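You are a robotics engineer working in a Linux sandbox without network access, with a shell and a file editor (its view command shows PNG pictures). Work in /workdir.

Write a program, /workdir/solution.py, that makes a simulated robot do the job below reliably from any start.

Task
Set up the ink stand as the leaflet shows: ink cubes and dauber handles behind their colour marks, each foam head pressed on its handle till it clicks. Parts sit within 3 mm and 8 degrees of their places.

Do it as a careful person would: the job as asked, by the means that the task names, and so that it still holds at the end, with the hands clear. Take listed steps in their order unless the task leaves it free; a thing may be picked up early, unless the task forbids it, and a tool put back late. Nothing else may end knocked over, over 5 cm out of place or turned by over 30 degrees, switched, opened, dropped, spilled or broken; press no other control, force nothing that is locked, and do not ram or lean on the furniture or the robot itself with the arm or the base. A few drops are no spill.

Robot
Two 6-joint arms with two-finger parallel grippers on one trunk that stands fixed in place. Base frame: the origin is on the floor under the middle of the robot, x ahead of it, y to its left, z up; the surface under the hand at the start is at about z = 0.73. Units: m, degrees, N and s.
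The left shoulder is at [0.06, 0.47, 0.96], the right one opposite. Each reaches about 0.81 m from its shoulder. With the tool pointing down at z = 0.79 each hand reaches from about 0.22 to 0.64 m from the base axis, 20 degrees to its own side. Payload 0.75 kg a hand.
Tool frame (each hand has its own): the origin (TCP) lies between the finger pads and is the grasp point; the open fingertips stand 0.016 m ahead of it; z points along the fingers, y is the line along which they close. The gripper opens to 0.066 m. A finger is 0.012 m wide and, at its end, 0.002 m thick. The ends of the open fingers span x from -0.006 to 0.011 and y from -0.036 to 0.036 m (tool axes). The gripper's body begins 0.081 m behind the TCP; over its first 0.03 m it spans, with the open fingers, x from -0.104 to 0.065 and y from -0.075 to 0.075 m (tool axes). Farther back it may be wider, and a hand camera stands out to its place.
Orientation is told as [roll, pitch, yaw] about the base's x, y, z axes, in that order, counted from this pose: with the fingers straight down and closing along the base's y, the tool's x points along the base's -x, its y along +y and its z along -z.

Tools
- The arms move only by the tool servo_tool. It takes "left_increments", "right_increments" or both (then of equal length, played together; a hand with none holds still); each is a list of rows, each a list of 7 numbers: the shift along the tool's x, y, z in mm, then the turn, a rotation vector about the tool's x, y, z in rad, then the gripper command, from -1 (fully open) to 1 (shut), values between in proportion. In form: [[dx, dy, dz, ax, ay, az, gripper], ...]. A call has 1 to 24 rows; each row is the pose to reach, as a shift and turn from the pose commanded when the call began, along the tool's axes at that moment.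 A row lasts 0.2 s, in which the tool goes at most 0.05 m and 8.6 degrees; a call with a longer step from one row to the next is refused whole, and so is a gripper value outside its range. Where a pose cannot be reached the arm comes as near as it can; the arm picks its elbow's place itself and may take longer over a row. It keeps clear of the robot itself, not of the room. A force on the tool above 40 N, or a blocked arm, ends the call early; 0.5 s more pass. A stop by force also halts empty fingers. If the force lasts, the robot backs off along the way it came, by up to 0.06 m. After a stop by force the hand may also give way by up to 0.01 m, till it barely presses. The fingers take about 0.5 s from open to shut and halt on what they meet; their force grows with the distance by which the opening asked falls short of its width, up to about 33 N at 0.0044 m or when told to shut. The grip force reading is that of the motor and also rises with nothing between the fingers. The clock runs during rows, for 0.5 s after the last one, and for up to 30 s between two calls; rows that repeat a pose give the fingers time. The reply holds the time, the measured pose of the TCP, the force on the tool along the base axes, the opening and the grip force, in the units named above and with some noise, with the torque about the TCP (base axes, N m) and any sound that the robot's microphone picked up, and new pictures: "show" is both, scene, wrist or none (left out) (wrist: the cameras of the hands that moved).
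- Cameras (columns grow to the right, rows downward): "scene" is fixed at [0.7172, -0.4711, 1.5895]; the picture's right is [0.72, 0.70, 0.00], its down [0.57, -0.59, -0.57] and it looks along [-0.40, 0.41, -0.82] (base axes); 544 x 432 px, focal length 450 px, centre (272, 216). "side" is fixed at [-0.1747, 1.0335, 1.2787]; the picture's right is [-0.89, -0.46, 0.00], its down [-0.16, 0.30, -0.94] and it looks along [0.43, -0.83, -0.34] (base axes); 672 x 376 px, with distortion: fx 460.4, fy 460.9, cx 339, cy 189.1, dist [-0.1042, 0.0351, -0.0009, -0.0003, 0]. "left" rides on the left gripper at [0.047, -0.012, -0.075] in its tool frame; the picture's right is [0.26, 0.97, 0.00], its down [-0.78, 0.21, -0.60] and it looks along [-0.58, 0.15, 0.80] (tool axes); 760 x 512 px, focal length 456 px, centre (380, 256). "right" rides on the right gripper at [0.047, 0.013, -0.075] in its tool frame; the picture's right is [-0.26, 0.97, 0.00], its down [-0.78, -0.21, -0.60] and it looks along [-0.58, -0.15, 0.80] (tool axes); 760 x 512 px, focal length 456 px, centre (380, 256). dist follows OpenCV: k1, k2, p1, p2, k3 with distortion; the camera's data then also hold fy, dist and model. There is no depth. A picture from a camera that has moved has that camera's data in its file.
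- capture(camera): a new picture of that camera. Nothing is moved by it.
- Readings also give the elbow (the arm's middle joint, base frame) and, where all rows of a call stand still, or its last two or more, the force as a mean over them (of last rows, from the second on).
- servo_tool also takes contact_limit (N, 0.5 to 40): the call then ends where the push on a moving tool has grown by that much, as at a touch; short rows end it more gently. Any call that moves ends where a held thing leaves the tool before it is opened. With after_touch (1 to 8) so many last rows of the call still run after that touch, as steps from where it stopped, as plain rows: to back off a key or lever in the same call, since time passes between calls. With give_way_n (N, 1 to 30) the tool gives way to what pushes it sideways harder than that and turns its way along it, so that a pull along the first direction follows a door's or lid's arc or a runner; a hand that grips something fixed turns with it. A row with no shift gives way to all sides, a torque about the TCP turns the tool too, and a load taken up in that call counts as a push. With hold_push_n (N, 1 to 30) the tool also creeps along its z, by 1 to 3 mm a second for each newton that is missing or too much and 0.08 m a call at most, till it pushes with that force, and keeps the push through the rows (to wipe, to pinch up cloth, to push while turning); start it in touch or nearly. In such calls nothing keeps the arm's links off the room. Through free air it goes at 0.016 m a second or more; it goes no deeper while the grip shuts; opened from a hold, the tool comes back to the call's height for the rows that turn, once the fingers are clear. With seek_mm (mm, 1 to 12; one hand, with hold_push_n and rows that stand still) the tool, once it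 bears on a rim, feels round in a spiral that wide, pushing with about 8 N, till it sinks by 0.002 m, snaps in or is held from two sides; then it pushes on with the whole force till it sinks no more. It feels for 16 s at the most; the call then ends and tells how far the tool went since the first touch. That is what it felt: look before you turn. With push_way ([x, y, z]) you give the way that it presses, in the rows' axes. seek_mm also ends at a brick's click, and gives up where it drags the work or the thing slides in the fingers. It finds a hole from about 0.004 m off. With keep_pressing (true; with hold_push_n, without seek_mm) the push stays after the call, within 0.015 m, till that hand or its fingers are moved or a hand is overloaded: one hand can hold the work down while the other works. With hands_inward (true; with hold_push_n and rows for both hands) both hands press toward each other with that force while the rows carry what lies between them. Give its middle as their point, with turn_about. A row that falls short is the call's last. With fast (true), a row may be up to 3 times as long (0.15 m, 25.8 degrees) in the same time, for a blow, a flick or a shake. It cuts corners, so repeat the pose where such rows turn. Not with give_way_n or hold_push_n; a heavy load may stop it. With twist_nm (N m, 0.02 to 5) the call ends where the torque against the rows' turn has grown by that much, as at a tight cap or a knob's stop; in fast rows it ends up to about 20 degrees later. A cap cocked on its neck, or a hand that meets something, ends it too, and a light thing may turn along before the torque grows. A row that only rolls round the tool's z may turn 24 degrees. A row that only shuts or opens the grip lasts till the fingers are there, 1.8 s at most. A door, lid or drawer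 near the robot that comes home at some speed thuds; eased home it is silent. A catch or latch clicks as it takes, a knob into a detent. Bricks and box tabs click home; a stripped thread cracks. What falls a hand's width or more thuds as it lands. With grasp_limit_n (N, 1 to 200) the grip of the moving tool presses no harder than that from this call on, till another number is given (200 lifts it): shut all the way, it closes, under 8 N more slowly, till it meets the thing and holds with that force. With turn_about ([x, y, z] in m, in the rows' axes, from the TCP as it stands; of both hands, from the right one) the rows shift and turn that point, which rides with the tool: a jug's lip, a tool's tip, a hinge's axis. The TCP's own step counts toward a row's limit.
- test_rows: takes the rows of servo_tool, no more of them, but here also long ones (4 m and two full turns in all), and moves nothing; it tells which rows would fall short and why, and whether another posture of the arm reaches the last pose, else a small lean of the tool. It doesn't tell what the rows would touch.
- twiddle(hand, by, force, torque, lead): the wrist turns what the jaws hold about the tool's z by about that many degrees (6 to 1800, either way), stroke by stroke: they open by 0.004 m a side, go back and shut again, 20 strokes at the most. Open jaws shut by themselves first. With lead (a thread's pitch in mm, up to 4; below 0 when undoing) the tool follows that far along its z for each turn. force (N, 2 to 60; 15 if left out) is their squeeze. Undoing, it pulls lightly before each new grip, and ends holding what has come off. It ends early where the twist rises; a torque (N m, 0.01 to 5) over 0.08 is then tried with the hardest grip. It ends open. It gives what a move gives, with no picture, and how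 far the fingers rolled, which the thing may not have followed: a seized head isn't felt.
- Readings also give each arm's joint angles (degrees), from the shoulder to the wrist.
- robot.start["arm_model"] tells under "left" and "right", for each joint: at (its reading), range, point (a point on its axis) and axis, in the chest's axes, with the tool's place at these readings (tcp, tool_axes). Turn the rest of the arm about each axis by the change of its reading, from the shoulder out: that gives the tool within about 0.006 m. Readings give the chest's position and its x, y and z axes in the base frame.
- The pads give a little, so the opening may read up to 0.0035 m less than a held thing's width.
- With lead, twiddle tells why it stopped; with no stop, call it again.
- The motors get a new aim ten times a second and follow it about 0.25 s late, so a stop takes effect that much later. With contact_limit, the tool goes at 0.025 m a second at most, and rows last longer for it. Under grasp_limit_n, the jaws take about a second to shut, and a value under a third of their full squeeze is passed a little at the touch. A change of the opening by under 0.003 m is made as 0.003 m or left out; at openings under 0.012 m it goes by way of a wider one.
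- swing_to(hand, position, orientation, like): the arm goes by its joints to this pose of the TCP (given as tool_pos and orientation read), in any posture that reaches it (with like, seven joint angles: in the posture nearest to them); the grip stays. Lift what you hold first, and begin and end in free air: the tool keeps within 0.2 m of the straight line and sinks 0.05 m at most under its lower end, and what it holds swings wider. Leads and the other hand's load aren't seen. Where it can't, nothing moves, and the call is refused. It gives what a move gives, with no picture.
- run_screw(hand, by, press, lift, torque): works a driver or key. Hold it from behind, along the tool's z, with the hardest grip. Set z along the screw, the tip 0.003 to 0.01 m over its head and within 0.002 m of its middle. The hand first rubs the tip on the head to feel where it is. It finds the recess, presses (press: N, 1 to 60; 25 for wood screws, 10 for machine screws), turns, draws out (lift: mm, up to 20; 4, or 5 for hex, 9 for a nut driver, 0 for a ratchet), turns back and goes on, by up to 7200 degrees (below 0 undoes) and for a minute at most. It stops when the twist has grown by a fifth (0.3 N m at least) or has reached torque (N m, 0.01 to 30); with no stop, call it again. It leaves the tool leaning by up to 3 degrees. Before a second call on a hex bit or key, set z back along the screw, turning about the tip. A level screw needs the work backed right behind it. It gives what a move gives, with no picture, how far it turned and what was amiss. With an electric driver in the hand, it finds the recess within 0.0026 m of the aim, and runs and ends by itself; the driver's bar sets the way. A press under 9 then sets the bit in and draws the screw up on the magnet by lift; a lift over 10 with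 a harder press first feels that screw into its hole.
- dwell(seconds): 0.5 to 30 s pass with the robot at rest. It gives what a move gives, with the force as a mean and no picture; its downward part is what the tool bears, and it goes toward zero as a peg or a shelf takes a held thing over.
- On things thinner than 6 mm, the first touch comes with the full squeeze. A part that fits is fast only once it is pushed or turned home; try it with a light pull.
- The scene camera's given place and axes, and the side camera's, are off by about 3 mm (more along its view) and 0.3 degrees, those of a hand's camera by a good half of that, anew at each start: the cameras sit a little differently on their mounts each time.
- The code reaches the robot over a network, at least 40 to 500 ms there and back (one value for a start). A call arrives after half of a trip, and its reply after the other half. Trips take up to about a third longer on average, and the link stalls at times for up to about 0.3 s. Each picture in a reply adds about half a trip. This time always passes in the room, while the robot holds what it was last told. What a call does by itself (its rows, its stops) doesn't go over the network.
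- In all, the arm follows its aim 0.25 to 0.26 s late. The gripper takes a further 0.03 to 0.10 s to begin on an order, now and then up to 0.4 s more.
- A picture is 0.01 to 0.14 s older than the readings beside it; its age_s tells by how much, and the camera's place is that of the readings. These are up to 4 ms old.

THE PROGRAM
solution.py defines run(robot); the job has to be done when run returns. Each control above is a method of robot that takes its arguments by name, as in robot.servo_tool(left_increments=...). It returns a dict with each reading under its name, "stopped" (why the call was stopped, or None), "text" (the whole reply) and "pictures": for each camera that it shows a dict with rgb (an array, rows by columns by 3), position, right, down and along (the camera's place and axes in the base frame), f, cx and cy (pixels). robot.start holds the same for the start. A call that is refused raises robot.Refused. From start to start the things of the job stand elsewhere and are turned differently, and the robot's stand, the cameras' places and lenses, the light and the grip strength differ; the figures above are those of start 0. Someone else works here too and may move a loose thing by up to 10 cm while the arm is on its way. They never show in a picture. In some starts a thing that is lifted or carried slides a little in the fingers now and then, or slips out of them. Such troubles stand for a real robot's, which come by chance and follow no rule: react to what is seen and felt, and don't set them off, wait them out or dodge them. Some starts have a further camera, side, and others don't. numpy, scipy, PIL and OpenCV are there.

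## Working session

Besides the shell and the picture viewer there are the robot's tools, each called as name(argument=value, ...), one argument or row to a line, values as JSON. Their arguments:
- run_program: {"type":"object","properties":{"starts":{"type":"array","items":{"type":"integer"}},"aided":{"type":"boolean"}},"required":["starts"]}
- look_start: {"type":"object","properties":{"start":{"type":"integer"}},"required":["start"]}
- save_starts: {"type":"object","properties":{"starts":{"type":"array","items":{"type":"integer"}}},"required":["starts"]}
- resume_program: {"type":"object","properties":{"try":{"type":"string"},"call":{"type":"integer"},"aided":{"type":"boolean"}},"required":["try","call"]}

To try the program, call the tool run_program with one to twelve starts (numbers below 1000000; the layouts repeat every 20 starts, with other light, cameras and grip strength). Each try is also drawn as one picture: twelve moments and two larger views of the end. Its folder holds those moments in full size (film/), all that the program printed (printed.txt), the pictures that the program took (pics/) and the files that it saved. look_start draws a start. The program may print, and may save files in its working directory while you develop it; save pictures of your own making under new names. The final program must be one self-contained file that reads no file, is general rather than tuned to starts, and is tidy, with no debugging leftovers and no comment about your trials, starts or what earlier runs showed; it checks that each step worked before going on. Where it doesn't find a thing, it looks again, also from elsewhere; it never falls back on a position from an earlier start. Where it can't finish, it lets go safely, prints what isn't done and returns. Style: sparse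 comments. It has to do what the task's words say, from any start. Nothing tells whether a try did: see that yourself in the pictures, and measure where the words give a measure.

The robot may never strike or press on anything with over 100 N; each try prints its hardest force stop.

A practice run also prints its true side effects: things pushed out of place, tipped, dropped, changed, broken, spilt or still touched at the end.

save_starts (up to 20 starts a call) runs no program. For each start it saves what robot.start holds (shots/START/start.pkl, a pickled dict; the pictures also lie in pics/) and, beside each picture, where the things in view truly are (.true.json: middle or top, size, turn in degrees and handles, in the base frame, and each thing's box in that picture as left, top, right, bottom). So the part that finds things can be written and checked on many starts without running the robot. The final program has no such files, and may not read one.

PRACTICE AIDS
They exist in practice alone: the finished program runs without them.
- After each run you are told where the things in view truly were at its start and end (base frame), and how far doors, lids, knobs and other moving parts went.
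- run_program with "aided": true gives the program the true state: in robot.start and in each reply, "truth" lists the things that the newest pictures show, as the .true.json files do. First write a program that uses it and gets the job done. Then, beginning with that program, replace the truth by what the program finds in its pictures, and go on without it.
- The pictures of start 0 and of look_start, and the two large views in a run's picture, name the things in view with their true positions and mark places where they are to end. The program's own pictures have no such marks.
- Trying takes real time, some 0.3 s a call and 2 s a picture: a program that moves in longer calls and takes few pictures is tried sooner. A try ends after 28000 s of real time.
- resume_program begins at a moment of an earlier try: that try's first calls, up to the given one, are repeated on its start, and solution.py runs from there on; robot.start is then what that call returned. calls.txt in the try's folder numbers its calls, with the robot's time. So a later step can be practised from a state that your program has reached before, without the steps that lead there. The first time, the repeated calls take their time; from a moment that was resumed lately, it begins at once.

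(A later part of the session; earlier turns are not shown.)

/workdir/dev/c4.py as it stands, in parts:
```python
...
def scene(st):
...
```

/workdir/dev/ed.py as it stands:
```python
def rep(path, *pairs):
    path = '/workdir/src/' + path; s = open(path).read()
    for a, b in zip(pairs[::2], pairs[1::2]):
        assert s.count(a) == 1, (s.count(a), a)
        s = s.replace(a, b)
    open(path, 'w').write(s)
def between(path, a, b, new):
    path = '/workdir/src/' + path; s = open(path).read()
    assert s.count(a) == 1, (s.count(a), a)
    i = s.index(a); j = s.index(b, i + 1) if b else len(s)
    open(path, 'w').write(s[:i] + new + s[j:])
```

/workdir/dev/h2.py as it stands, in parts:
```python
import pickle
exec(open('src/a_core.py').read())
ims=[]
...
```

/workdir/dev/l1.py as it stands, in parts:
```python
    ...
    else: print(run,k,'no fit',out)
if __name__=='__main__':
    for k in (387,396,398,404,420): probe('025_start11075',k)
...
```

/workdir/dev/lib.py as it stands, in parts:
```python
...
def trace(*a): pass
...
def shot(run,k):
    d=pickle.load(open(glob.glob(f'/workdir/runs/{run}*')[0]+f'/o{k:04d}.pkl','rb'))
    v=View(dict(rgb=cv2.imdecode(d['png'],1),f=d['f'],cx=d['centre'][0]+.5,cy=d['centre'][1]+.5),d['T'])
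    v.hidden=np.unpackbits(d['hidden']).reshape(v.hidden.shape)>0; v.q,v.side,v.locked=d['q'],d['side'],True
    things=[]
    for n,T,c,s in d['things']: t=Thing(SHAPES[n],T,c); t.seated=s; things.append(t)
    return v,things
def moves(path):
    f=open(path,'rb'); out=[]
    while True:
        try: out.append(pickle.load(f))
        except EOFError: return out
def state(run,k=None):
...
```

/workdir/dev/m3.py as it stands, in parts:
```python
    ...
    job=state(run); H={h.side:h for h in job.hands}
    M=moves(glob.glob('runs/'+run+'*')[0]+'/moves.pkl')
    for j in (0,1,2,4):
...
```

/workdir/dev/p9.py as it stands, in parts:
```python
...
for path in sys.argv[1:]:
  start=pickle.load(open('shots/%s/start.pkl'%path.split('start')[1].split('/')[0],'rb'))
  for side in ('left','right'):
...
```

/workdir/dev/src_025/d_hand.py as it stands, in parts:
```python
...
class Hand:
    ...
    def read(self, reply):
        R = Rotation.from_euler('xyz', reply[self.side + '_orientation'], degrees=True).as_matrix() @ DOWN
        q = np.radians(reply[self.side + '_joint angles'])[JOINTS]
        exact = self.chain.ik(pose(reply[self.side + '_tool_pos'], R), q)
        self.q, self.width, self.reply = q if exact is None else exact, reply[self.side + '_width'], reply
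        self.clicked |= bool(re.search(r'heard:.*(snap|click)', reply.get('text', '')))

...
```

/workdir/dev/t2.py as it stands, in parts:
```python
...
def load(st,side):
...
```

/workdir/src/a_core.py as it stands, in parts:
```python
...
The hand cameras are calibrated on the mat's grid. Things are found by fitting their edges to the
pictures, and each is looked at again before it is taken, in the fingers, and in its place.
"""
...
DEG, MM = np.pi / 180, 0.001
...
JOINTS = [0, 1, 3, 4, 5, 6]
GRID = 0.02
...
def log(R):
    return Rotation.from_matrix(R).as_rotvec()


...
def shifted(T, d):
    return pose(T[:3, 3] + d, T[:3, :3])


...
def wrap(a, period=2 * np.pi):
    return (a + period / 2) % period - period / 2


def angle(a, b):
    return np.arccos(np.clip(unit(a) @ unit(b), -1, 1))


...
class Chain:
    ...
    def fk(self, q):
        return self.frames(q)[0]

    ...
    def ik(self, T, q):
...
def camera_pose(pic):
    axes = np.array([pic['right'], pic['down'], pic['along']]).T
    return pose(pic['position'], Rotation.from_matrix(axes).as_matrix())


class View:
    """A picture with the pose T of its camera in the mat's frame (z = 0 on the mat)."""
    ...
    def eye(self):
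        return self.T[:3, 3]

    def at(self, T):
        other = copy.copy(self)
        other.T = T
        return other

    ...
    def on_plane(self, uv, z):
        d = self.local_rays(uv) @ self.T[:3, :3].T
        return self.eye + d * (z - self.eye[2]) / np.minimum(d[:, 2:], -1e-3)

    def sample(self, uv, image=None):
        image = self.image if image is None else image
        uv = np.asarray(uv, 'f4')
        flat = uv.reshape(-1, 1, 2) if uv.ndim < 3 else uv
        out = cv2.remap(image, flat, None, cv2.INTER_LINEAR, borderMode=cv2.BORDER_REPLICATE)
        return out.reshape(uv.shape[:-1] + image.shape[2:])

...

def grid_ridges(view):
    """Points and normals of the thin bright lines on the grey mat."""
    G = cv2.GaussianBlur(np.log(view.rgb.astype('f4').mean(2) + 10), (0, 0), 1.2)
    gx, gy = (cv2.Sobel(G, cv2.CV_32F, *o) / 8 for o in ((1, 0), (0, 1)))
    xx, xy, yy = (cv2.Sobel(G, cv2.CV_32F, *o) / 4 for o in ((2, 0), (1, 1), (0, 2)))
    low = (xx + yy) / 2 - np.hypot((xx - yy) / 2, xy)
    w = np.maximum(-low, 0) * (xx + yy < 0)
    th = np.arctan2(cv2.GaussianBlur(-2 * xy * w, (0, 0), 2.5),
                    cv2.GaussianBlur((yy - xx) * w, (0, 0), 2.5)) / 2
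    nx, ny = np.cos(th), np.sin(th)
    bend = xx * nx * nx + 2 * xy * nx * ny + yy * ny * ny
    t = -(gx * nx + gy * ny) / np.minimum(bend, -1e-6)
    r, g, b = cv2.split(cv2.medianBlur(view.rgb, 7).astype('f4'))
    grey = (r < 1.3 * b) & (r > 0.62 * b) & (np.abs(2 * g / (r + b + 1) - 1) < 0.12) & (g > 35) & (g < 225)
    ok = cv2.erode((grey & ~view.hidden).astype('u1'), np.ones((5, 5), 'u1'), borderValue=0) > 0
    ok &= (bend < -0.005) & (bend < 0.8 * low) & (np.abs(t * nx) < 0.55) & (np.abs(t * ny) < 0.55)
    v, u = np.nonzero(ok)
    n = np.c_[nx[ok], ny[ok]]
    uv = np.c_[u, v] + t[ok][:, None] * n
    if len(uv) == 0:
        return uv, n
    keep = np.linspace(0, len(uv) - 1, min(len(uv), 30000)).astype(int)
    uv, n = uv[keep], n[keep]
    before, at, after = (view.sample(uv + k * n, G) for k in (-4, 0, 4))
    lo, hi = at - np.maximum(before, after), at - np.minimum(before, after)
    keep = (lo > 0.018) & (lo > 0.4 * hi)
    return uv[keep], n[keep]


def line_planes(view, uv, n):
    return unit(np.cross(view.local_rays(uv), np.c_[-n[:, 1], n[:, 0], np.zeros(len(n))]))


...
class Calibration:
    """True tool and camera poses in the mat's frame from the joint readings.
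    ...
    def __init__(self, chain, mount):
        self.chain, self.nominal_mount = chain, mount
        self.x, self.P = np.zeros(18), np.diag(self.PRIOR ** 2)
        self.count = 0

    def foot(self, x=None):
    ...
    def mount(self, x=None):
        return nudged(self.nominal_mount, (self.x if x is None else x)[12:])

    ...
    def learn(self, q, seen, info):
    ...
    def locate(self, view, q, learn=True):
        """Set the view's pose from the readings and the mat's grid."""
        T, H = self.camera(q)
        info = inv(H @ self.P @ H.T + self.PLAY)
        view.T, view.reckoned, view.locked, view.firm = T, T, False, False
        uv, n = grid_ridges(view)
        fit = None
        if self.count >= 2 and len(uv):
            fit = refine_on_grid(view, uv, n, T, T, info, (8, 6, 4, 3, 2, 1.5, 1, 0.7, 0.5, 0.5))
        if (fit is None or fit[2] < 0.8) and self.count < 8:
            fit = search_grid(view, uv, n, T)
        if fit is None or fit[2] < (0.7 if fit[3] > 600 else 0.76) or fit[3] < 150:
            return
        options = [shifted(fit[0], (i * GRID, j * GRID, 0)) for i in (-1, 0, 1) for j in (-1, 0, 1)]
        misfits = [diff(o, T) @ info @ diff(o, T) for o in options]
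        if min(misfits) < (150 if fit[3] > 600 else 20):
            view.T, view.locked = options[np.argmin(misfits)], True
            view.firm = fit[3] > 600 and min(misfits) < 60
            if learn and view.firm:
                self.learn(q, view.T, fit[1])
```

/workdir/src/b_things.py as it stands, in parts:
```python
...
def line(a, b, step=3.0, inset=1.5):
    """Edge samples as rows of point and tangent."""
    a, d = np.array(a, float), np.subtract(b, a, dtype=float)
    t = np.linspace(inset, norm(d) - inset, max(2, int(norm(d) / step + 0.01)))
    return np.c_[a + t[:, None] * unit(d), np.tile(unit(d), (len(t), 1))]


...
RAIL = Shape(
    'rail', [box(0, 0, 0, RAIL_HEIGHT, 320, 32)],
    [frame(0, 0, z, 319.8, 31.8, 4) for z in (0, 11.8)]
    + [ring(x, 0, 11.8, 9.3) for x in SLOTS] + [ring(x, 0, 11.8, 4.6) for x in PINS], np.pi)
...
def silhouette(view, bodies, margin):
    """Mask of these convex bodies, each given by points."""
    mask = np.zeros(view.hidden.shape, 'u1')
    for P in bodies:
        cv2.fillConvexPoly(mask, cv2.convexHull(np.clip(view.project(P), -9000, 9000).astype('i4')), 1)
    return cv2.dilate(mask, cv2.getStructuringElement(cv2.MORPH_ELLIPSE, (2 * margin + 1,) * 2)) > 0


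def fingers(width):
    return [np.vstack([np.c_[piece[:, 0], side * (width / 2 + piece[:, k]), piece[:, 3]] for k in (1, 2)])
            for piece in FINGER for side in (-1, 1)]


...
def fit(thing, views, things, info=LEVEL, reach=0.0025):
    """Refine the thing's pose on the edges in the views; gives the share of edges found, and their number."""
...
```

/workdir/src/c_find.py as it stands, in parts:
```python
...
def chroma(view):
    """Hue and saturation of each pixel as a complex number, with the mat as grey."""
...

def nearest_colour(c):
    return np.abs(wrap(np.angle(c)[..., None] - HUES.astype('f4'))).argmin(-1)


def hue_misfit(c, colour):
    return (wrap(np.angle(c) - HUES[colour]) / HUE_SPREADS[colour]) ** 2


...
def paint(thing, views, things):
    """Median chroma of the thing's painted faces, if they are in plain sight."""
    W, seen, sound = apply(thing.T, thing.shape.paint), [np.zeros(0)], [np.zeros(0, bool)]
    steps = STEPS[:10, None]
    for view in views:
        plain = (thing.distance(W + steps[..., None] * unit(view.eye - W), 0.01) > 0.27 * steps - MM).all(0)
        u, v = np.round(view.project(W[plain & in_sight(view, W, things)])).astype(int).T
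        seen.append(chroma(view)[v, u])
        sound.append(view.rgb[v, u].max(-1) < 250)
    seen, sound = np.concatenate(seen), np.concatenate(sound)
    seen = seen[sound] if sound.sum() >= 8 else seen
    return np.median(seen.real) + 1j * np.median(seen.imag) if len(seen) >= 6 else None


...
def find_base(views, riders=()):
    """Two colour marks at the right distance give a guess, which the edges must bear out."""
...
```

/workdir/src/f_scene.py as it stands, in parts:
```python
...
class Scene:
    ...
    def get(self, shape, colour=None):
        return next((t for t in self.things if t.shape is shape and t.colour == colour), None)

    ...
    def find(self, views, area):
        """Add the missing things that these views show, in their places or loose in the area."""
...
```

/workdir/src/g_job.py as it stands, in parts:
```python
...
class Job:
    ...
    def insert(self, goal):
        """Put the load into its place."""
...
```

View /workdir/v/a.png

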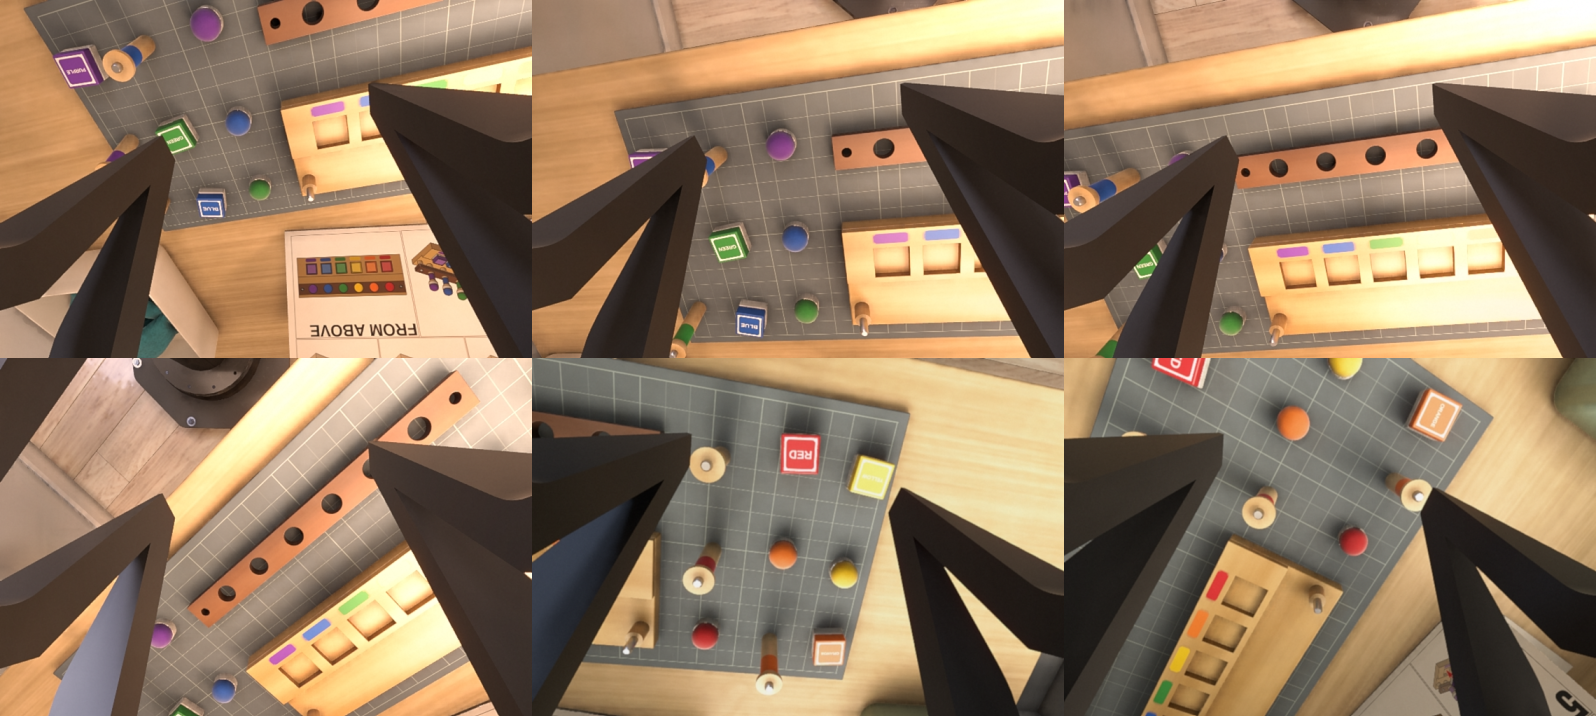

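```bash
cd /workdir && cat > dev/cast2.py <<'E'
from lib import *
import os
src=open('src/a_core.py').read()
a=src.index('def grid_ridges'); b=src.index('def line_planes')
code=src[a:b].replace('def grid_ridges','def ridges_all').replace("grey = (r < 1.3 * b) & (r > 0.62 * b) & (np.abs(2 * g / (r + b + 1) - 1) < 0.12) & (g > 35) & (g < 225)","grey = (g > 35) & (g < 240)").replace('30000','300000')
exec(code)
out={}
for d in sorted(glob.glob('shots/*')):
    st=pickle.load(open(d+'/start.pkl','rb'))
    for side in ('left','right'):
        ch=Chain(st,side); q=np.radians(st[side+'_joint angles'])[JOINTS]
        pic=st['pictures'][side]
        cal=Calibration(ch,inv(ch.fk(q))@camera_pose(pic))
        v=View(pic,None); v.hidden=silhouette(v.at(cal.mount()),fingers(0.066),14)
        cal.locate(v,q)
        uv,n=ridges_all(v)
        r,g,b=np.log(v.sample(uv,cv2.medianBlur(v.rgb,7).astype('f4'))+8).T
        c=(r-g)+1j*((r+g)/2-b)
        out[d[6:],side]=dict(locked=v.locked,firm=v.firm,T=v.T,uv=uv,n=n,c=c,g=np.exp(g)-8)
pickle.dump(out,open('v/cast.pkl','wb'))
print(sum(o['locked'] for o in out.values()),sum(o['firm'] for o in out.values()),len(out))
E
cd /workdir && time PYTHONPATH=dev python dev/cast2.py
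```

```text
Traceback (most recent call last):
  File "/workdir/dev/cast2.py", line 1, in <module>
    from lib import *
  File "/workdir/dev/lib.py", line 2, in <module>
    for _f in sorted(glob.glob('/workdir/src/*.py')): exec(compile(open(_f).read(),_f,'exec'))
                                                      ~~~~^^^^^^^^^^^^^^^^^^^^^^^^^^^^^^^^^^^^
  File "/workdir/src/a_core.py", line 14, in <module>
    import cv2
ModuleNotFoundError: No module named 'cv2'

real	0m0.066s
user	0m0.044s
sys	0m0.018s
```

```bash
cd /workdir && echo $PYTHONPATH; time python dev/cast2.py
```

```text
233 232 240
real	1m7.091s
user	1m1.389s
sys	0m4.183s
```

```bash
cd /workdir && cat > dev/cast3.py <<'E'
from lib import *
out=pickle.load(open('v/cast.pkl','rb'))
print([k for k,o in out.items() if not o['firm']])
rows=[]
for k,o in out.items():
    st=pickle.load(open(f'shots/{k[0]}/start.pkl','rb'))
    v=View(st['pictures'][k[1]],o['T'])
    P=v.on_plane(o['uv'],0)
    tr=json.load(open(f'shots/{k[0]}/pics/000_scene.true.json'))
    o['P']=P
    if not o['firm']: continue
    M=line_planes(v,o['uv'],o['n'])@v.T[:3,:3].T
    ac=(np.abs(M[:,1])>=np.abs(M[:,0])).astype(int)
    e=np.abs(wrap(P[np.arange(len(P)),ac],GRID))
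    inl=(np.abs(M[:,:2]).min(1)<0.06)&(e<0.0006)
    c=o['c']; m=np.median(c[inl].real)+1j*np.median(c[inl].imag)
    o['m']=m; o['inl']=inl
    rows.append((k,m,np.percentile(np.abs(c[inl]-m),[50,80,90]),inl.sum(),len(c),np.median(o['g'][inl])))
ms=np.array([r[1] for r in rows])
print('real',np.percentile(ms.real,[0,1,10,50,90,99,100]),'imag',np.percentile(ms.imag,[0,1,10,50,90,99,100]))
print('spread',np.percentile([r[2] for r in rows],[10,50,90,100],axis=0))
print('g',np.percentile([r[5] for r in rows],[0,1,10,50,90,99,100]))
for r in sorted(rows,key=lambda r:-abs(r[1]-np.median(ms.real)-1j*np.median(ms.imag)))[:14]: print(r[0],np.round(r[1],2),r[2],r[3:])
# scatter
im=np.full((800,800,3),255,'u1')
f=lambda c:(int(300+c.real*500),int(550-c.imag*500))
cv2.line(im,f(-1+0j),f(1+0j),(200,)*3);cv2.line(im,f(-1j),f(1j),(200,)*3)
for x in (0.2,0.4,0.6): cv2.circle(im,f(0j),int(x*500),(220,)*3)
for k,o in out.items():
    if 'm' in o:
        for c in (o['c'][~o['inl']]-o['m'])[::60]: cv2.circle(im,f(c),0,(0,0,255))
for k,o in out.items():
    if 'm' in o:
        for c in (o['c'][o['inl']]-o['m'])[::100]: cv2.circle(im,f(c),0,(0,160,0))
im2=np.full((800,800,3),255,'u1')
cv2.line(im2,f(-1+0j),f(1+0j),(200,)*3);cv2.line(im2,f(-1j),f(1j),(200,)*3)
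for x in (0.2,0.4,0.6): cv2.circle(im2,f(0j),int(x*500),(220,)*3)
for m in ms: cv2.circle(im2,f(m),2,(255,0,0),-1)
for k,o in out.items():
    if not o['firm']:
        for c in o['c'][::40]: cv2.circle(im2,f(c),0,(0,0,255))
cv2.imwrite('v/a.png',np.hstack([im,im2]))
E
python dev/cast3.py
```

```text
[('100191', 'right'), ('16', 'left'), ('18', 'left'), ('200006', 'right'), ('200026', 'right'), ('200066', 'right'), ('200086', 'right'), ('6', 'right')]
real [-0.186 -0.145 -0.079 -0.035  0.007  0.045  0.111] imag [-0.198 -0.169 -0.077 -0.009  0.046  0.094  0.169]
spread [[0.008 0.014 0.019]
 [0.011 0.02  0.028]
 [0.019 0.039 0.053]
 [0.032 0.08  0.094]]
g [ 83.     90.217 104.292 124.869 150.997 170.092 185.438]
('200031', 'right') (-0.19-0.2j) [0.012 0.02  0.03 ] (np.int64(2904), 7132, np.float32(129.74998))
('200003', 'right') (0.11+0.17j) [0.011 0.02  0.028] (np.int64(2933), 4978, np.float32(139.07812))
('200062', 'right') (-0.16-0.16j) [0.015 0.056 0.094] (np.int64(2601), 6420, np.float32(117.99999))
('200030', 'left') (-0.11-0.19j) [0.011 0.021 0.027] (np.int64(2957), 5525, np.float32(127.000015))
('200093', 'left') (-0.16-0.15j) [0.009 0.016 0.025] (np.int64(3814), 6147, np.float32(133.00003))
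('200093', 'right') (-0.12-0.17j) [0.01  0.02  0.029] (np.int64(2501), 5899, np.float32(98.99999))
('200031', 'left') (-0.12-0.13j) [0.009 0.016 0.023] (np.int64(2968), 6800, np.float32(113.031235))
('200097', 'left') (-0.12-0.11j) [0.009 0.016 0.03 ] (np.int64(3081), 6099, np.float32(151.1279))
('200076', 'right') (0.02+0.11j) [0.013 0.024 0.03 ] (np.int64(2463), 5649, np.float32(105.87498))
('0', 'right') (0.05+0.09j) [0.015 0.028 0.04 ] (np.int64(3045), 7173, np.float32(112.000015))
('200003', 'left') (0.05+0.09j) [0.01  0.02  0.043] (np.int64(2519), 4690, np.float32(157.43362))
('200046', 'right') (-0.11-0.11j) [0.008 0.014 0.025] (np.int64(2922), 6501, np.float32(126.000046))
('200067', 'right') (0.04+0.09j) [0.01  0.016 0.021] (np.int64(2580), 5724, np.float32(107.08006))
('200054', 'left') (-0.09-0.12j) [0.007 0.016 0.021] (np.int64(3152), 5706, np.float32(141.0))
```

View /workdir/v/a.png

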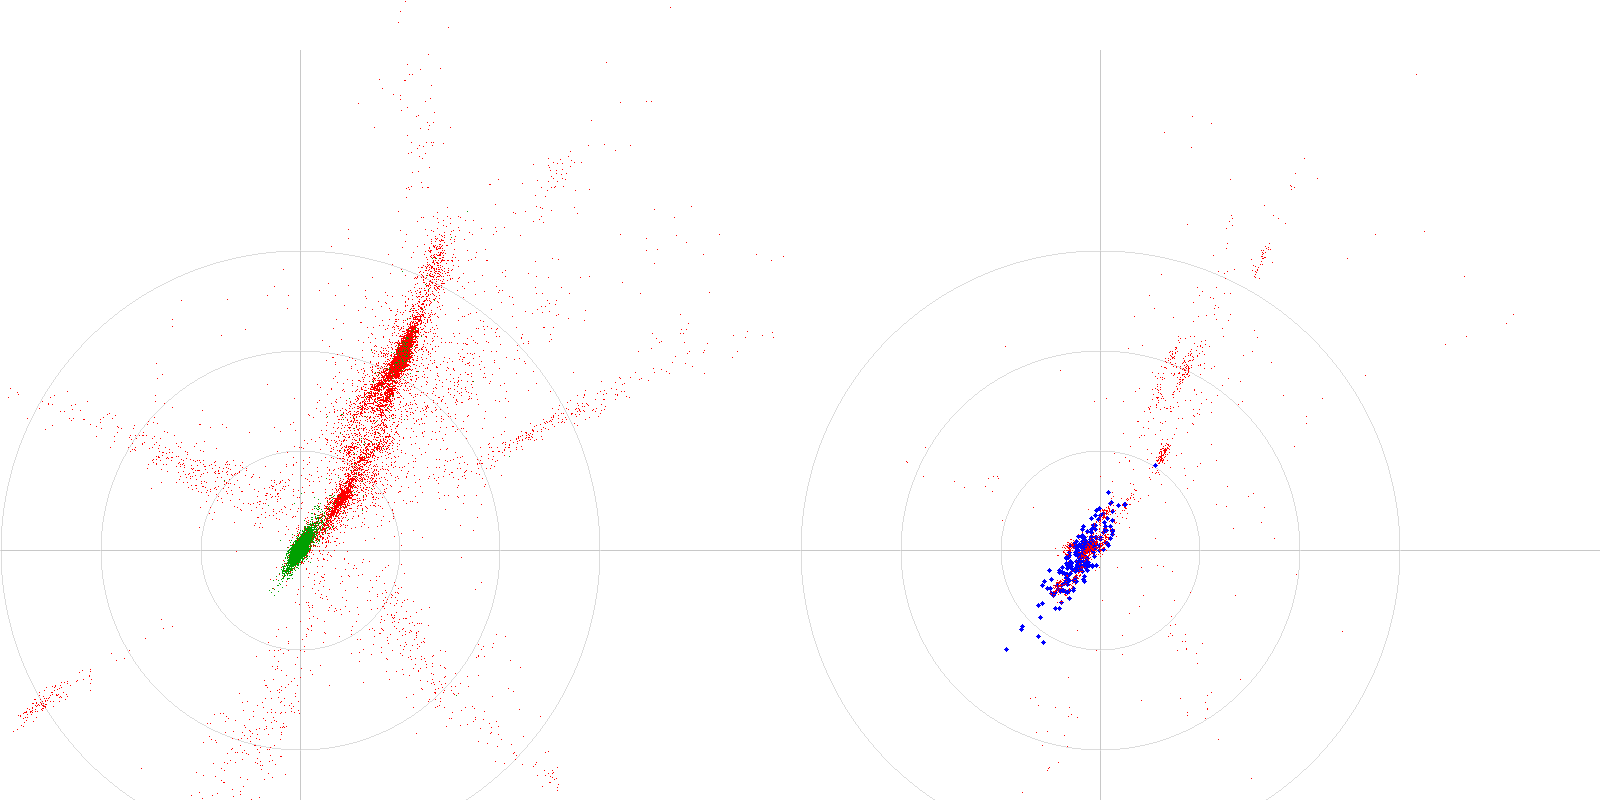

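```bash
cd /workdir && cat > dev/cast4.py <<'E'
from lib import *
src=open('src/a_core.py').read()
a=src.index('def grid_ridges'); b=src.index('def line_planes')
code=src[a:b].replace('def grid_ridges','def ridges_all').replace("grey = (r < 1.3 * b) & (r > 0.62 * b) & (np.abs(2 * g / (r + b + 1) - 1) < 0.12) & (g > 35) & (g < 225)","grey = (g > 35) & (g < 240)")
exec(code)
for run in sys.argv[1:]:
    d=glob.glob(f'runs/{run}*')[0]
    for side in ('left','right'):
        res=[]
        fs=sorted(glob.glob(d+f'/pics/*_{side}.png'))
        for f in fs[::max(1,len(fs)//16)]:
            v=View(dict(rgb=cv2.imread(f)[:,:,::-1],f=456,cx=380,cy=256),np.eye(4))
            uv,n=ridges_all(v)
            r,g,b=np.log(v.sample(uv,cv2.medianBlur(v.rgb,7).astype('f4'))+8).T
            c=(r-g)+1j*((r+g)/2-b); c=c[np.abs(c)<0.45]
            s=c[::max(1,len(c)//300)]
            m=s[(np.abs(s[:,None]-s)<0.04).sum(1).argmax()]
            near=c[np.abs(c-m)<0.16]
            res.append(f'{m.real:.2f},{m.imag:.2f}({len(near)})')
        print(run,side,' '.join(res))
E
ls runs | tail -12; python dev/cast4.py 028_start100191 $(ls runs | tail -3)
```

```text
028_start100001
028_start100027
028_start100043
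028_start100064
028_start100085
028_start100100
028_start100121
028_start100147
028_start100168
028_start100191
028_start100214
028_start100238
028_start100191 left 0.02,0.08(4204) 0.01,0.07(3604) 0.01,0.07(5813) 0.02,0.08(6867) 0.01,0.08(6407) 0.01,0.08(2398) 0.02,0.07(3498)
028_start100191 right 0.13,0.19(5125) 0.13,0.19(4827) 0.12,0.18(5440) 0.13,0.20(4079) 0.13,0.20(5708) 0.13,0.19(3600) 0.11,0.19(5475) 0.13,0.20(3981) 0.14,0.19(4214) 0.13,0.19(6131) 0.14,0.20(3538) 0.13,0.20(4852) 0.13,0.19(3630) 0.13,0.21(3569) 0.13,0.20(3027) 0.13,0.19(4038) 0.15,0.21(3416)
028_start100191 left 0.02,0.08(4204) 0.01,0.07(3604) 0.01,0.07(5813) 0.02,0.08(6867) 0.01,0.08(6407) 0.01,0.08(2398) 0.02,0.07(3498)
028_start100191 right 0.13,0.19(5125) 0.13,0.19(4827) 0.12,0.18(5440) 0.13,0.20(4079) 0.13,0.20(5708) 0.13,0.19(3600) 0.11,0.19(5475) 0.13,0.20(3981) 0.14,0.19(4214) 0.13,0.19(6131) 0.14,0.20(3538) 0.13,0.20(4852) 0.13,0.19(3630) 0.13,0.21(3569) 0.13,0.20(3027) 0.13,0.19(4038) 0.15,0.21(3416)
028_start100214 left 0.02,0.04(5161) 0.02,0.03(6754) 0.01,0.03(5328) 0.01,0.03(4447) 0.01,0.01(1101) 0.01,0.01(1017) 0.12,0.16(1038) 0.12,0.16(888) 0.03,0.04(1113) 0.02,0.03(1178) 0.20,0.31(788) 0.00,0.01(873) 0.12,0.16(1314) 0.02,0.04(1636) 0.02,0.02(878) 0.02,0.04(1188) 0.04,0.03(2648) 0.01,0.03(2740) 0.04,0.05(1363) 0.07,0.08(1650) 0.14,0.19(1378) 0.07,0.06(1709)
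028_start100214 right -0.01,0.02(6176) -0.01,0.02(6475) 0.00,0.03(5096) -0.00,0.02(1953) 0.01,0.04(2550) 0.10,0.14(1358) 0.00,0.04(1359) 0.09,0.11(2556) -0.00,0.03(4281) 0.09,0.13(1538) 0.09,0.13(1966) -0.00,0.04(2680) -0.02,0.02(5645) 0.12,0.18(2349) 0.04,0.05(2408) 0.00,0.02(3284) 0.00,0.02(5602)
028_start100238 left 0.01,0.03(5636) 0.01,0.03(5614) 0.02,0.01(7096) 0.03,0.04(2134) 0.01,0.02(6934) 0.02,0.01(2864) 0.11,0.12(2481) 0.12,0.13(2438) 0.01,0.02(5767) 0.11,0.13(2873) 0.12,0.16(2653) 0.13,0.15(2167) 0.01,0.01(8261) -0.00,-0.01(2476) 0.16,0.17(2610) 0.14,0.18(2776)
028_start100238 right -0.06,-0.05(5514) -0.05,-0.03(6823) -0.05,-0.03(5520) -0.05,-0.04(5811) -0.05,-0.05(4099) 0.04,0.04(3212) -0.06,-0.04(7887) 0.04,0.05(3076) -0.05,-0.05(6017) 0.02,0.03(3534) -0.06,-0.04(5445) 0.02,0.03(2808) -0.05,-0.04(6628) 0.02,0.01(3177) -0.06,-0.04(8232) 0.02,-0.01(3411) -0.06,-0.05(7758) 0.06,0.11(3052) -0.07,-0.05(5324) 0.03,0.05(3589) -0.05,-0.04(6380) 0.06,0.05(3840) 0.05,0.05(4516) -0.07,-0.05(6643)
```

```bash
cd /workdir && cp -r src dev/src_028 && cat dev/ed.py && python - <<'E'
import sys; sys.path.insert(0,'dev')
from ed import *
help(rep)
E
grep -n "grid_ridges\|\.chroma\|chroma(" src/*.py dev/*.py | grep -v src_0 | head -40
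```

```text
def rep(path, *pairs):
    path = '/workdir/src/' + path; s = open(path).read()
    for a, b in zip(pairs[::2], pairs[1::2]):
        assert s.count(a) == 1, (s.count(a), a)
        s = s.replace(a, b)
    open(path, 'w').write(s)
def between(path, a, b, new):
    path = '/workdir/src/' + path; s = open(path).read()
    assert s.count(a) == 1, (s.count(a), a)
    i = s.index(a); j = s.index(b, i + 1) if b else len(s)
    open(path, 'w').write(s[:i] + new + s[j:])
Help on function rep in module ed:

rep(path, *pairs)

src/a_core.py:144:        self.hidden, self.chroma = np.zeros(self.rgb.shape[:2], bool), None
src/a_core.py:181:def grid_ridges(view):
src/a_core.py:316:        uv, n = grid_ridges(view)
src/c_find.py:10:def chroma(view):
src/c_find.py:12:    if view.chroma is None:
src/c_find.py:16:        view.chroma = c - (np.median(grey.real) + 1j * np.median(grey.imag) if len(grey) > 3000 else 0)
src/c_find.py:17:    return view.chroma
src/c_find.py:36:    c = chroma(view)
src/c_find.py:49:        seen.append(chroma(view)[v, u])
src/c_find.py:83:        c = chroma(view)
dev/cast2.py:4:a=src.index('def grid_ridges'); b=src.index('def line_planes')
dev/cast2.py:5:code=src[a:b].replace('def grid_ridges','def ridges_all').replace("grey = (r < 1.3 * b) & (r > 0.62 * b) & (np.abs(2 * g / (r + b + 1) - 1) < 0.12) & (g > 35) & (g < 225)","grey = (g > 35) & (g < 240)").replace('30000','300000')
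dev/cast4.py:3:a=src.index('def grid_ridges'); b=src.index('def line_planes')
dev/cast4.py:4:code=src[a:b].replace('def grid_ridges','def ridges_all').replace("grey = (r < 1.3 * b) & (r > 0.62 * b) & (np.abs(2 * g / (r + b + 1) - 1) < 0.12) & (g > 35) & (g < 225)","grey = (g > 35) & (g < 240)")
dev/l1.py:8:    uv,n=grid_ridges(v)
```

```bash
cd /workdir && python - <<'E'
import sys; sys.path.insert(0,'dev')
from ed import *
rep('a_core.py',
"""        self.hidden, self.chroma = np.zeros(self.rgb.shape[:2], bool), None
""","""        self.hidden, self.chroma = np.zeros(self.rgb.shape[:2], bool), None
        self.grey = 0j  # the tint that the mat has for this camera
""",
'''def grid_ridges(view):
    """Points and normals of the thin bright lines on the grey mat."""
''','''def tint(rgb, grey=0j):
    """Hue and saturation as a complex number, counted from this grey; burnt-out highlights have none."""
    cast = np.array([grey.real / 2, -grey.real / 2, -grey.imag], 'f4')
    r, g, b = np.moveaxis(np.minimum(np.log(rgb + 8) - cast, np.log(263, dtype='f4') - cast.max()), -1, 0)
    return (r - g) + 1j * ((r + g) / 2 - b)


def middling(tints):
    return np.median(tints.real) + 1j * np.median(tints.imag)


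def commonest(tints):
    tints = np.r_[tints[::len(tints) // 300 + 1], 0]
    return tints[(np.abs(tints[:, None] - tints) < 0.04).sum(1).argmax()]


def grid_ridges(view, tolerance):
    """Points and normals of the thin bright lines on the grey mat, and the mat's tint there."""
''',
"""    r, g, b = cv2.split(cv2.medianBlur(view.rgb, 7).astype('f4'))
    grey = (r < 1.3 * b) & (r > 0.62 * b) & (np.abs(2 * g / (r + b + 1) - 1) < 0.12) & (g > 35) & (g < 225)
""","""    ground = cv2.medianBlur(view.rgb, 7).astype('f4')
    grey = (np.abs(tint(ground, view.grey)) < tolerance) & (ground[..., 1] > 35) & (ground[..., 1] < 225)
""",
"""        return uv, n
    keep = np.linspace""","""        return uv, n, np.zeros(0)
    keep = np.linspace""",
"""    return uv[keep], n[keep]
""","""    return uv[keep], n[keep], tint(view.sample(uv, ground))[keep]
""",
"""        self.count = 0
""","""        self.count, self.grey = 0, 0j
""",
"""        uv, n = grid_ridges(view)
""","""        view.grey = self.grey if self.count else commonest(grid_ridges(view, 0.45)[2])
        uv, n, tints = grid_ridges(view, 0.16)
""",
"""                self.learn(q, view.T, fit[1])
""","""                self.learn(q, view.T, fit[1])
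                on_line = np.abs(wrap(view.on_plane(uv, 0)[:, :2], GRID)).min(1) < 0.0005
                view.grey = self.grey = self.grey + (middling(tints[on_line]) - self.grey) / self.count
""")
between('c_find.py','def chroma(view)','def nearest_colour','''def chroma(view):
    if view.chroma is None:
        view.chroma = tint(cv2.GaussianBlur(view.rgb.astype('f4'), (0, 0), 1.0), view.grey)
    return view.chroma


''')
rep('c_find.py',"np.median(seen.real) + 1j * np.median(seen.imag) if","middling(seen) if")
E
grep -n "tint" src/[b-g]*.py; cat dev/overlay.py 2>/dev/null | head -70; cat build.sh; ls dev
```

```text
src/c_find.py:12:        view.chroma = tint(cv2.GaussianBlur(view.rgb.astype('f4'), (0, 0), 1.0), view.grey)
src/f_scene.py:127:        off, tint = diff(seen.T @ top, goal @ top), None if thing.shape is RAIL else paint(seen, views, others)
src/f_scene.py:129:        if quality > 0.3 or len(views) < 2: trace('seated', thing, round(quality, 2), count, mm(off[:3]), deg(off[3:]), None if tint is None else (int(np.angle(tint) / DEG % 360), round(abs(tint), 2)), 'sure', round(surety, 2))  #D
src/f_scene.py:132:                or tint is not None and (abs(tint) < 0.12 or hue_misfit(tint, thing.colour) > 6)):


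# ---- development overlay
import pickle, os, time
np.set_printoptions(precision=2, suppress=True, linewidth=220, legacy='1.25')
CALLS = [0]; SHOWN = [0]; T0 = time.time(); PLAYS = []
def mm(x): return np.round(np.asarray(x) * 1e3, 1)
def deg(x): return np.round(np.asarray(x) / DEG, 1)
def trace(*a):
    with open('trace.txt', 'a') as f: print(f'{CALLS[0]:4d} {time.time() - T0:4.0f}', *a, file=f)
def show(view, things):
    im = view.rgb[:, :, ::-1].copy()
    cs, _ = cv2.findContours(view.hidden.astype('u1'), cv2.RETR_LIST, cv2.CHAIN_APPROX_NONE)
    cv2.drawContours(im, cs, -1, (255, 0, 255), 1)
    for t in things:
        P, D = visible_edges(t, view, things)
        for u in view.project(apply(t.T, P)):
            cv2.circle(im, tuple((u * 16).astype(int)), 18, (255, 255, 0) if t.shape is not BASE else (255, 0, 0), -1, cv2.LINE_AA, 4)
    cv2.putText(im, str(CALLS[0]), (5, 500), 0, 0.8, (0, 255, 0), 2)
    cv2.imwrite(f'o{CALLS[0]:04d}.jpg', im, [cv2.IMWRITE_JPEG_QUALITY, 88])
    pickle.dump(dict(T=view.T, f=view.f, centre=view.centre, hidden=np.packbits(view.hidden), png=cv2.imencode('.png', view.rgb)[1],
                     things=[(t.shape.name, t.T, t.colour, t.seated) for t in things], q=getattr(view, 'q', None), side=getattr(view, 'side', None)), open(f'o{CALLS[0]:04d}.pkl', 'wb'))
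SHAPES = {s.name: s for s in (BASE, RAIL, HANDLE, HEAD, CUBE)}
class _P(pickle.Pickler):
    def persistent_id(self, o):
        if isinstance(o, Shape): return 'shape:' + o.name
        if isinstance(o, _Spy): return 'robot:'
        if isinstance(o, type) and globals().get(o.__name__) is o and o.__module__ == __name__: return 'class:' + o.__name__
def checkpoint(job):
    with open(f'state{CALLS[0]}.pkl', 'wb') as f: _P(f).dump(job)
    trace('checkpoint', CALLS[0])
def resumed(job, robot):
    path = '/workdir/dev/RESUME'
    if not os.path.exists(path): return job
    name = open(path).read().strip()
    class U(pickle.Unpickler):
        def persistent_load(self, k):
            kind, n = k.split(':')
            return SHAPES[n] if kind == 'shape' else robot if kind == 'robot' else globals()[n]
    CALLS[0] = int(name.split('state')[-1][:-4])
    return U(open('/workdir/' + name, 'rb')).load()
class _Spy:
    def __init__(self, robot): self._r = robot
    def __getattr__(self, k):
        v = getattr(self._r, k)
        if k in ('start', 'Refused'): return v
        def call(*a, **kw):
            CALLS[0] += 1
            r = v(*a, **kw)
            if r.get('stopped'): trace('STOP', r['stopped'])
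            heard = [l for l in r['text'].split('\n') if 'sound' in l or 'heard' in l]
            if heard: trace('SOUND', heard)
            return r
        return call
_follow = Hand.follow
def _f(self, corners, *a, **k):
    q0, sag = self.q, np.r_[self.bias, self.lag]
    _follow(self, corners, *a, **k)
    with open('moves.pkl', 'ab') as f: pickle.dump((CALLS[0], self.side, q0, np.array(corners), self.aim, self.q, sag, self.reply[self.side + '_ft_force']), f)
Hand.follow = _f
if os.path.exists('/workdir/dev/RESUME'):
    _init = Hand.__init__
    Hand.__init__ = lambda self, robot, side: None
_run = run
def run(robot):
    _run(_Spy(robot))
if os.path.exists('/workdir/dev/DROP'):
    DROPS = {}
    _travel = Job.travel
    def _t(self, goal):
#!/bin/bash
# ./build.sh [final | runs/NNN_startS/stateK.pkl]
cd /workdir; rm -f dev/RESUME
if [ "$1" = final ]; then cat src/*.py | grep -v '#D$' > solution.py
else cat src/*.py dev/overlay.py > solution.py; [ -n "$1" ] && echo $1 > dev/RESUME; fi
python -c "compile(open('solution.py').read(),'s','exec')"
base.py
c1.py
c2.py
c3.py
c4.py
cast.py
cast2.py
cast3.py
cast4.py
d1.py
d2.py
dims.py
ed.py
exp1.py
exp2.py
f1.py
f2.py
g1.py
g2.py
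g3.py
h1.py
h2.py
h3.py
k1.py
l1.py
l2.py
l3.py
lib.py
lint.py
m1.py
m2.py
m3.py
m4.py
m5.py
noise0.py
noise1.py
overlay.py
p1.py
p2.py
p3.py
p4.py
p5.py
p6.py
p7.py
p8.py
p9.py
plot.py
press0.py
q1.py
s1.py
s10.py
s2.py
s9.py
sh.py
sl.py
src_025
src_028
st.py
survey0.py
sv.py
sync0.py
t1.py
t2.py
t3.py
```

```bash
cd /workdir && sed -i 's/\btint\b/hue/g' src/f_scene.py && sed -i 's/pickle.dump(dict(T=view.T,/pickle.dump(dict(grey=view.grey, T=view.T,/' dev/overlay.py && sed -i "s/v.q,v.side,v.locked=d\['q'\],d\['side'\],True/v.q,v.side,v.locked=d['q'],d['side'],True; v.grey=d.get('grey',0j)/" dev/lib.py && cat dev/sv.py; head -40 runs/028_start100191/calls.txt | cut -c1-200; cat runs/028_start100191/pics/009_left.json; cat runs/028_start100214/trace.txt | head -8 | cut -c1-600
```

```text
exec(open('dev/lib.py').read())
def load_survey(st,run='007'):
    start,out=pickle.load(open(f'runs/{run}_start{st}/survey.pkl','rb'))
    class R:
        class Refused(Exception): pass
        def swing_to(**k): return R.start
    R.start=start; H={}; V={}
    for s in ('left','right'):
        h=Hand(R,s); ds=[d for d in out if d['side']==s]; h.cal.x,h.cal.P,h.cal.count=ds[0]['cal']; H[s]=h; V[s]=[]
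        for d in ds:
            v=View(d['pic'],None); v.hidden=finger_mask(v,h.cal.mount(),0.066,14); v.q=d['q']; v.side=s
            x,P,c=h.cal.x,h.cal.P,h.cal.count; h.cal.locate(v,v.q); h.cal.x,h.cal.P,h.cal.count=x,P,c; V[s].append(v)
    return H,V
def truth(st):
    out=[]
    for cam in ('scene','left','right'):
        for t in json.load(open(f'shots/{st}/pics/000_{cam}.true.json'))['things']:
            sh={'base':BASE,'rail':RAIL,'cube':CUBE,'handle':HANDLE,'head':HEAD}.get(t['name'].split()[-1])
            if sh and not any(o.shape is sh and norm(o.T[:2,3]-t['centre'][:2])<0.005 for o in out): out.append(Thing(sh,flat_pose(*t['centre'][:2],0,t['yaw']*DEG)))
    return out
STARTS=(0,1,3,4,9,14,17,18)
1 1.1 s swing_to
2 2.1 s swing_to
3 5.3 s servo_tool
4 7.5 s servo_tool
5 8.4 s servo_tool
6 11.2 s servo_tool
7 12.1 s servo_tool
8 16.1 s servo_tool
9 17.1 s servo_tool
10 19.6 s servo_tool
11 20.8 s servo_tool
12 24.6 s servo_tool
13 25.5 s servo_tool
14 28.5 s servo_tool
15 29.5 s servo_tool
16 33.4 s servo_tool
17 36.4 s servo_tool
18 37.4 s servo_tool
19 39.8 s servo_tool
20 40.7 s servo_tool
21 43.8 s servo_tool
22 44.8 s servo_tool
23 48.6 s servo_tool
24 49.5 s servo_tool
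25 53.5 s servo_tool
26 54.5 s servo_tool
27 58.1 s servo_tool
28 59.0 s servo_tool
29 63.1 s servo_tool
30 64.0 s servo_tool
31 67.0 s servo_tool
32 67.9 s servo_tool
33 70.8 s servo_tool
34 71.7 s servo_tool
35 74.5 s servo_tool
36 75.5 s servo_tool
37 79.3 s servo_tool
38 80.2 s servo_tool
39 83.3 s servo_tool
40 84.3 s servo_tool
{"position": [0.3582, 0.2289, 1.0328], "right": [-0.1078, 0.9904, 0.0862], "down": [0.9396, 0.0732, 0.3344], "along": [0.3249, 0.1171, -0.9385], "f": 456.4, "cx": 380.0, "cy": 256.0, "age_s": 0.028}   2    2   way right hand height 270.0 room 20.0
   3    3   way left hand height 210.0 room 20.0
   5    6   way left hand height 210.0 room 20.0
   7    8   way left hand height 210.0 room 20.0
   9   11   way left hand height 210.0 room 20.0
  11   14   way left hand height 210.0 room 20.0
  13   17   way left hand height 210.0 room 20.0
  15   21   way left hand height 211.3 room 20.0
```

```bash
cd /workdir && cat > dev/sv2.py <<'E'
from lib import *
import re as _re
def replay(run,cast=0.0,gain=1.0):
    d=glob.glob(f'runs/{run}*')[0]
    line=[l for l in open(d+'/trace.txt') if ' survey ' in l][0]; last=int(line.split()[0])
    job=state(run); ms=moves(d+'/moves.pkl'); views=[]; rep=[]
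    g=gain*np.exp(cast*np.array([0.65/2+0.76/3,-0.65/2+0.76/3,-0.76*2/3]))
    for hand in job.hands:
        cal=Calibration(hand.chain,hand.cal.nominal_mount); own=[]
        for f in sorted(glob.glob(d+f'/pics/*_{hand.side}.json')):
            k=int(f.split('/')[-1].split('_')[0])
            if k>last: continue
            pic=json.load(open(f)); pic['rgb']=np.clip(cv2.imread(f[:-4]+'png')[:,:,::-1]*g,0,255).astype('u1')
            mine=[m for m in ms if m[1]==hand.side]
            near=([m[5] for m in mine if m[0]<=k] or [mine[0][2]])[-1]
            q=hand.chain.ik(camera_pose(pic)@inv(cal.nominal_mount),near)
            v=View(pic,None); v.q=q; v.hidden=silhouette(v.at(cal.mount()),fingers(0.066),14 if cal.count<8 else 11)
            cal.locate(v,q)
            if k: own.append(v)
        for v in own: cal.locate(v,v.q,learn=False)
        own=[v for v in own if v.locked]
        base=find_base(own[:6]) or find_base(own)
        rep.append(f'{len(own)} {cal.grey.real:.2f},{cal.grey.imag:.2f} '+('ok' if base else 'NOBASE'))
        if base is None: continue
        shift=np.round((job.scene.base.T-base.T)[:3,3]/GRID)*GRID
        views+=[v.at(shifted(v.T,shift)) for v in own]
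    sc=Scene(job.hands); sc.things=[job.scene.base]
    sc.find(views,job.area)
    bad=[]; hs=[]
    for t in job.scene.things[1:]:
        o=sc.get(t.shape,t.colour)
        if o is None: bad.append(f'no {t}')
        elif norm((o.T-t.T)[:2,3])>0.004: bad.append(f'WRONG {t}')
        elif t.shape is not RAIL: hs.append((t.shape.name,t.colour,o.paint))
    print(run,cast,gain,rep,bad,'worst',np.round(max(hue_misfit(p,k) for _,k,p in hs),2) if hs else None,flush=True)
    return hs
if __name__=='__main__':
    cast,gain=float(sys.argv[1]),float(sys.argv[2]); hs=[]
    for r in sys.argv[3:]:
        try: hs+=replay(r,cast,gain)
        except IndexError as e: print(r,'skip')
    for n in ('handle','head','cube'):
        print(n,' | '.join('%d±%.1f %.2f'%(np.median(a:=[(np.angle(p)/DEG)%360 for m,c,p in hs if n in m and c==k]),np.std(a),np.median([abs(p) for m,c,p in hs if n in m and c==k])) for k in range(6)))
E
export OMP_NUM_THREADS=1 OPENBLAS_NUM_THREADS=1
(time python dev/sv2.py 0 1 $(ls runs | grep ^028) > v/s1.txt 2>&1) 2>&1 | grep real &
python dev/sv2.py 0 1 $(ls runs | grep ^027) > v/s2.txt 2>&1; wait; cat v/s1.txt v/s2.txt
```

```text
real	1m41.979s
028_start100001 0.0 1.0 ['6 -0.04,-0.02 ok', '3 -0.05,-0.03 ok'] [] worst 0.2
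028_start100027 0.0 1.0 ['6 -0.09,-0.07 ok', '7 -0.07,-0.00 ok'] ['no green head'] worst 0.15
028_start100043 0.0 1.0 ['6 -0.02,0.02 ok', '3 -0.07,-0.01 ok'] ['no blue handle'] worst 0.2
028_start100064 0.0 1.0 ['6 -0.06,-0.03 ok', '4 -0.04,0.02 ok'] ['no purple handle', 'no green cube', 'no green handle'] worst 0.26
028_start100085 0.0 1.0 ['10 0.03,0.07 ok', '7 0.04,0.06 ok'] [] worst 0.16
028_start100100 0.0 1.0 ['6 -0.05,-0.01 ok', '3 -0.06,-0.05 ok'] ['no purple handle'] worst 0.23
028_start100121 0.0 1.0 ['6 0.01,0.04 ok', '3 -0.05,-0.04 ok'] ['no purple cube', 'no purple handle', 'no green head', 'no green handle'] worst 0.35
028_start100147 0.0 1.0 ['6 -0.06,-0.05 ok', '4 -0.08,-0.05 ok'] ['no blue handle', 'no yellow handle', 'no red head', 'no yellow head'] worst 0.23
028_start100168 0.0 1.0 ['6 -0.04,-0.00 ok', '4 -0.05,-0.01 ok'] ['no blue handle', 'no yellow head'] worst 0.34
028_start100191 skip
028_start100214 0.0 1.0 ['6 0.02,0.03 ok', '3 -0.01,0.02 ok'] ['no purple handle'] worst 1.39
028_start100238 0.0 1.0 ['6 0.01,0.01 ok', '4 -0.06,-0.04 ok'] ['no purple handle', 'no red handle'] worst 0.2
handle 25±0.4 1.22 | 55±1.1 1.23 | 80±3.4 1.27 | 151±4.3 0.68 | 242±1.4 0.87 | 316±4.1 0.67
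head 27±0.4 0.74 | 48±0.8 0.68 | 75±1.0 0.66 | 141±1.6 0.32 | 254±0.8 0.41 | 317±2.2 0.33
cube 25±0.8 0.90 | 48±3.5 0.79 | 75±4.2 0.74 | 151±1.1 0.60 | 242±0.9 0.78 | 317±3.2 0.64
027_start25078 0.0 1.0 ['6 -0.02,0.00 ok', '5 -0.03,0.01 ok'] ['no purple handle', 'no red handle'] worst 0.32
027_start26069 0.0 1.0 ['6 -0.03,-0.01 ok', '3 -0.03,-0.01 ok'] ['no green handle', 'no yellow handle', 'no red handle'] worst 0.3
027_start27070 0.0 1.0 ['6 0.03,0.04 ok', '3 0.00,0.00 ok'] ['no purple handle', 'no green handle', 'no yellow handle'] worst 0.97
027_start28071 0.0 1.0 ['6 -0.08,-0.06 ok', '5 -0.06,-0.02 ok'] ['no blue handle'] worst 0.98
027_start29072 0.0 1.0 ['6 -0.06,-0.04 ok', '3 0.06,0.14 ok'] ['no green cube', 'no purple handle', 'no green handle'] worst 0.31
027_start30073 0.0 1.0 ['6 -0.02,0.03 ok', '4 -0.05,-0.00 ok'] ['no purple handle', 'no red handle'] worst 0.44
027_start31074 0.0 1.0 ['6 -0.05,-0.03 ok', '3 -0.04,-0.00 ok'] ['no purple handle'] worst 0.29
027_start32075 0.0 1.0 ['6 -0.01,0.05 ok', '2 -0.02,0.05 ok'] ['no blue handle'] worst 0.2
027_start33076 0.0 1.0 ['6 -0.06,-0.07 ok', '5 -0.05,-0.08 ok'] ['no purple handle', 'no red handle'] worst 0.19
027_start34077 0.0 1.0 ['6 0.05,0.05 ok', '2 0.02,0.04 ok'] [] worst 0.34
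027_start35063 0.0 1.0 ['6 -0.02,0.00 ok', '3 0.01,0.05 ok'] ['no purple handle'] worst 0.37
027_start36079 0.0 1.0 ['6 -0.02,0.02 ok', '3 -0.04,0.01 ok'] ['no purple handle'] worst 0.2
handle 24±0.6 1.20 | 55±1.0 1.22 | 79±1.0 1.30 | 149±2.7 0.67 | 241±1.6 0.89 | 315±3.9 0.71
head 27±0.4 0.72 | 47±1.2 0.62 | 74±1.7 0.63 | 141±2.0 0.31 | 254±0.8 0.38 | 317±2.9 0.34
cube 25±1.3 0.80 | 49±4.5 0.77 | 76±4.7 0.78 | 150±1.4 0.59 | 242±1.7 0.76 | 317±2.1 0.68
```

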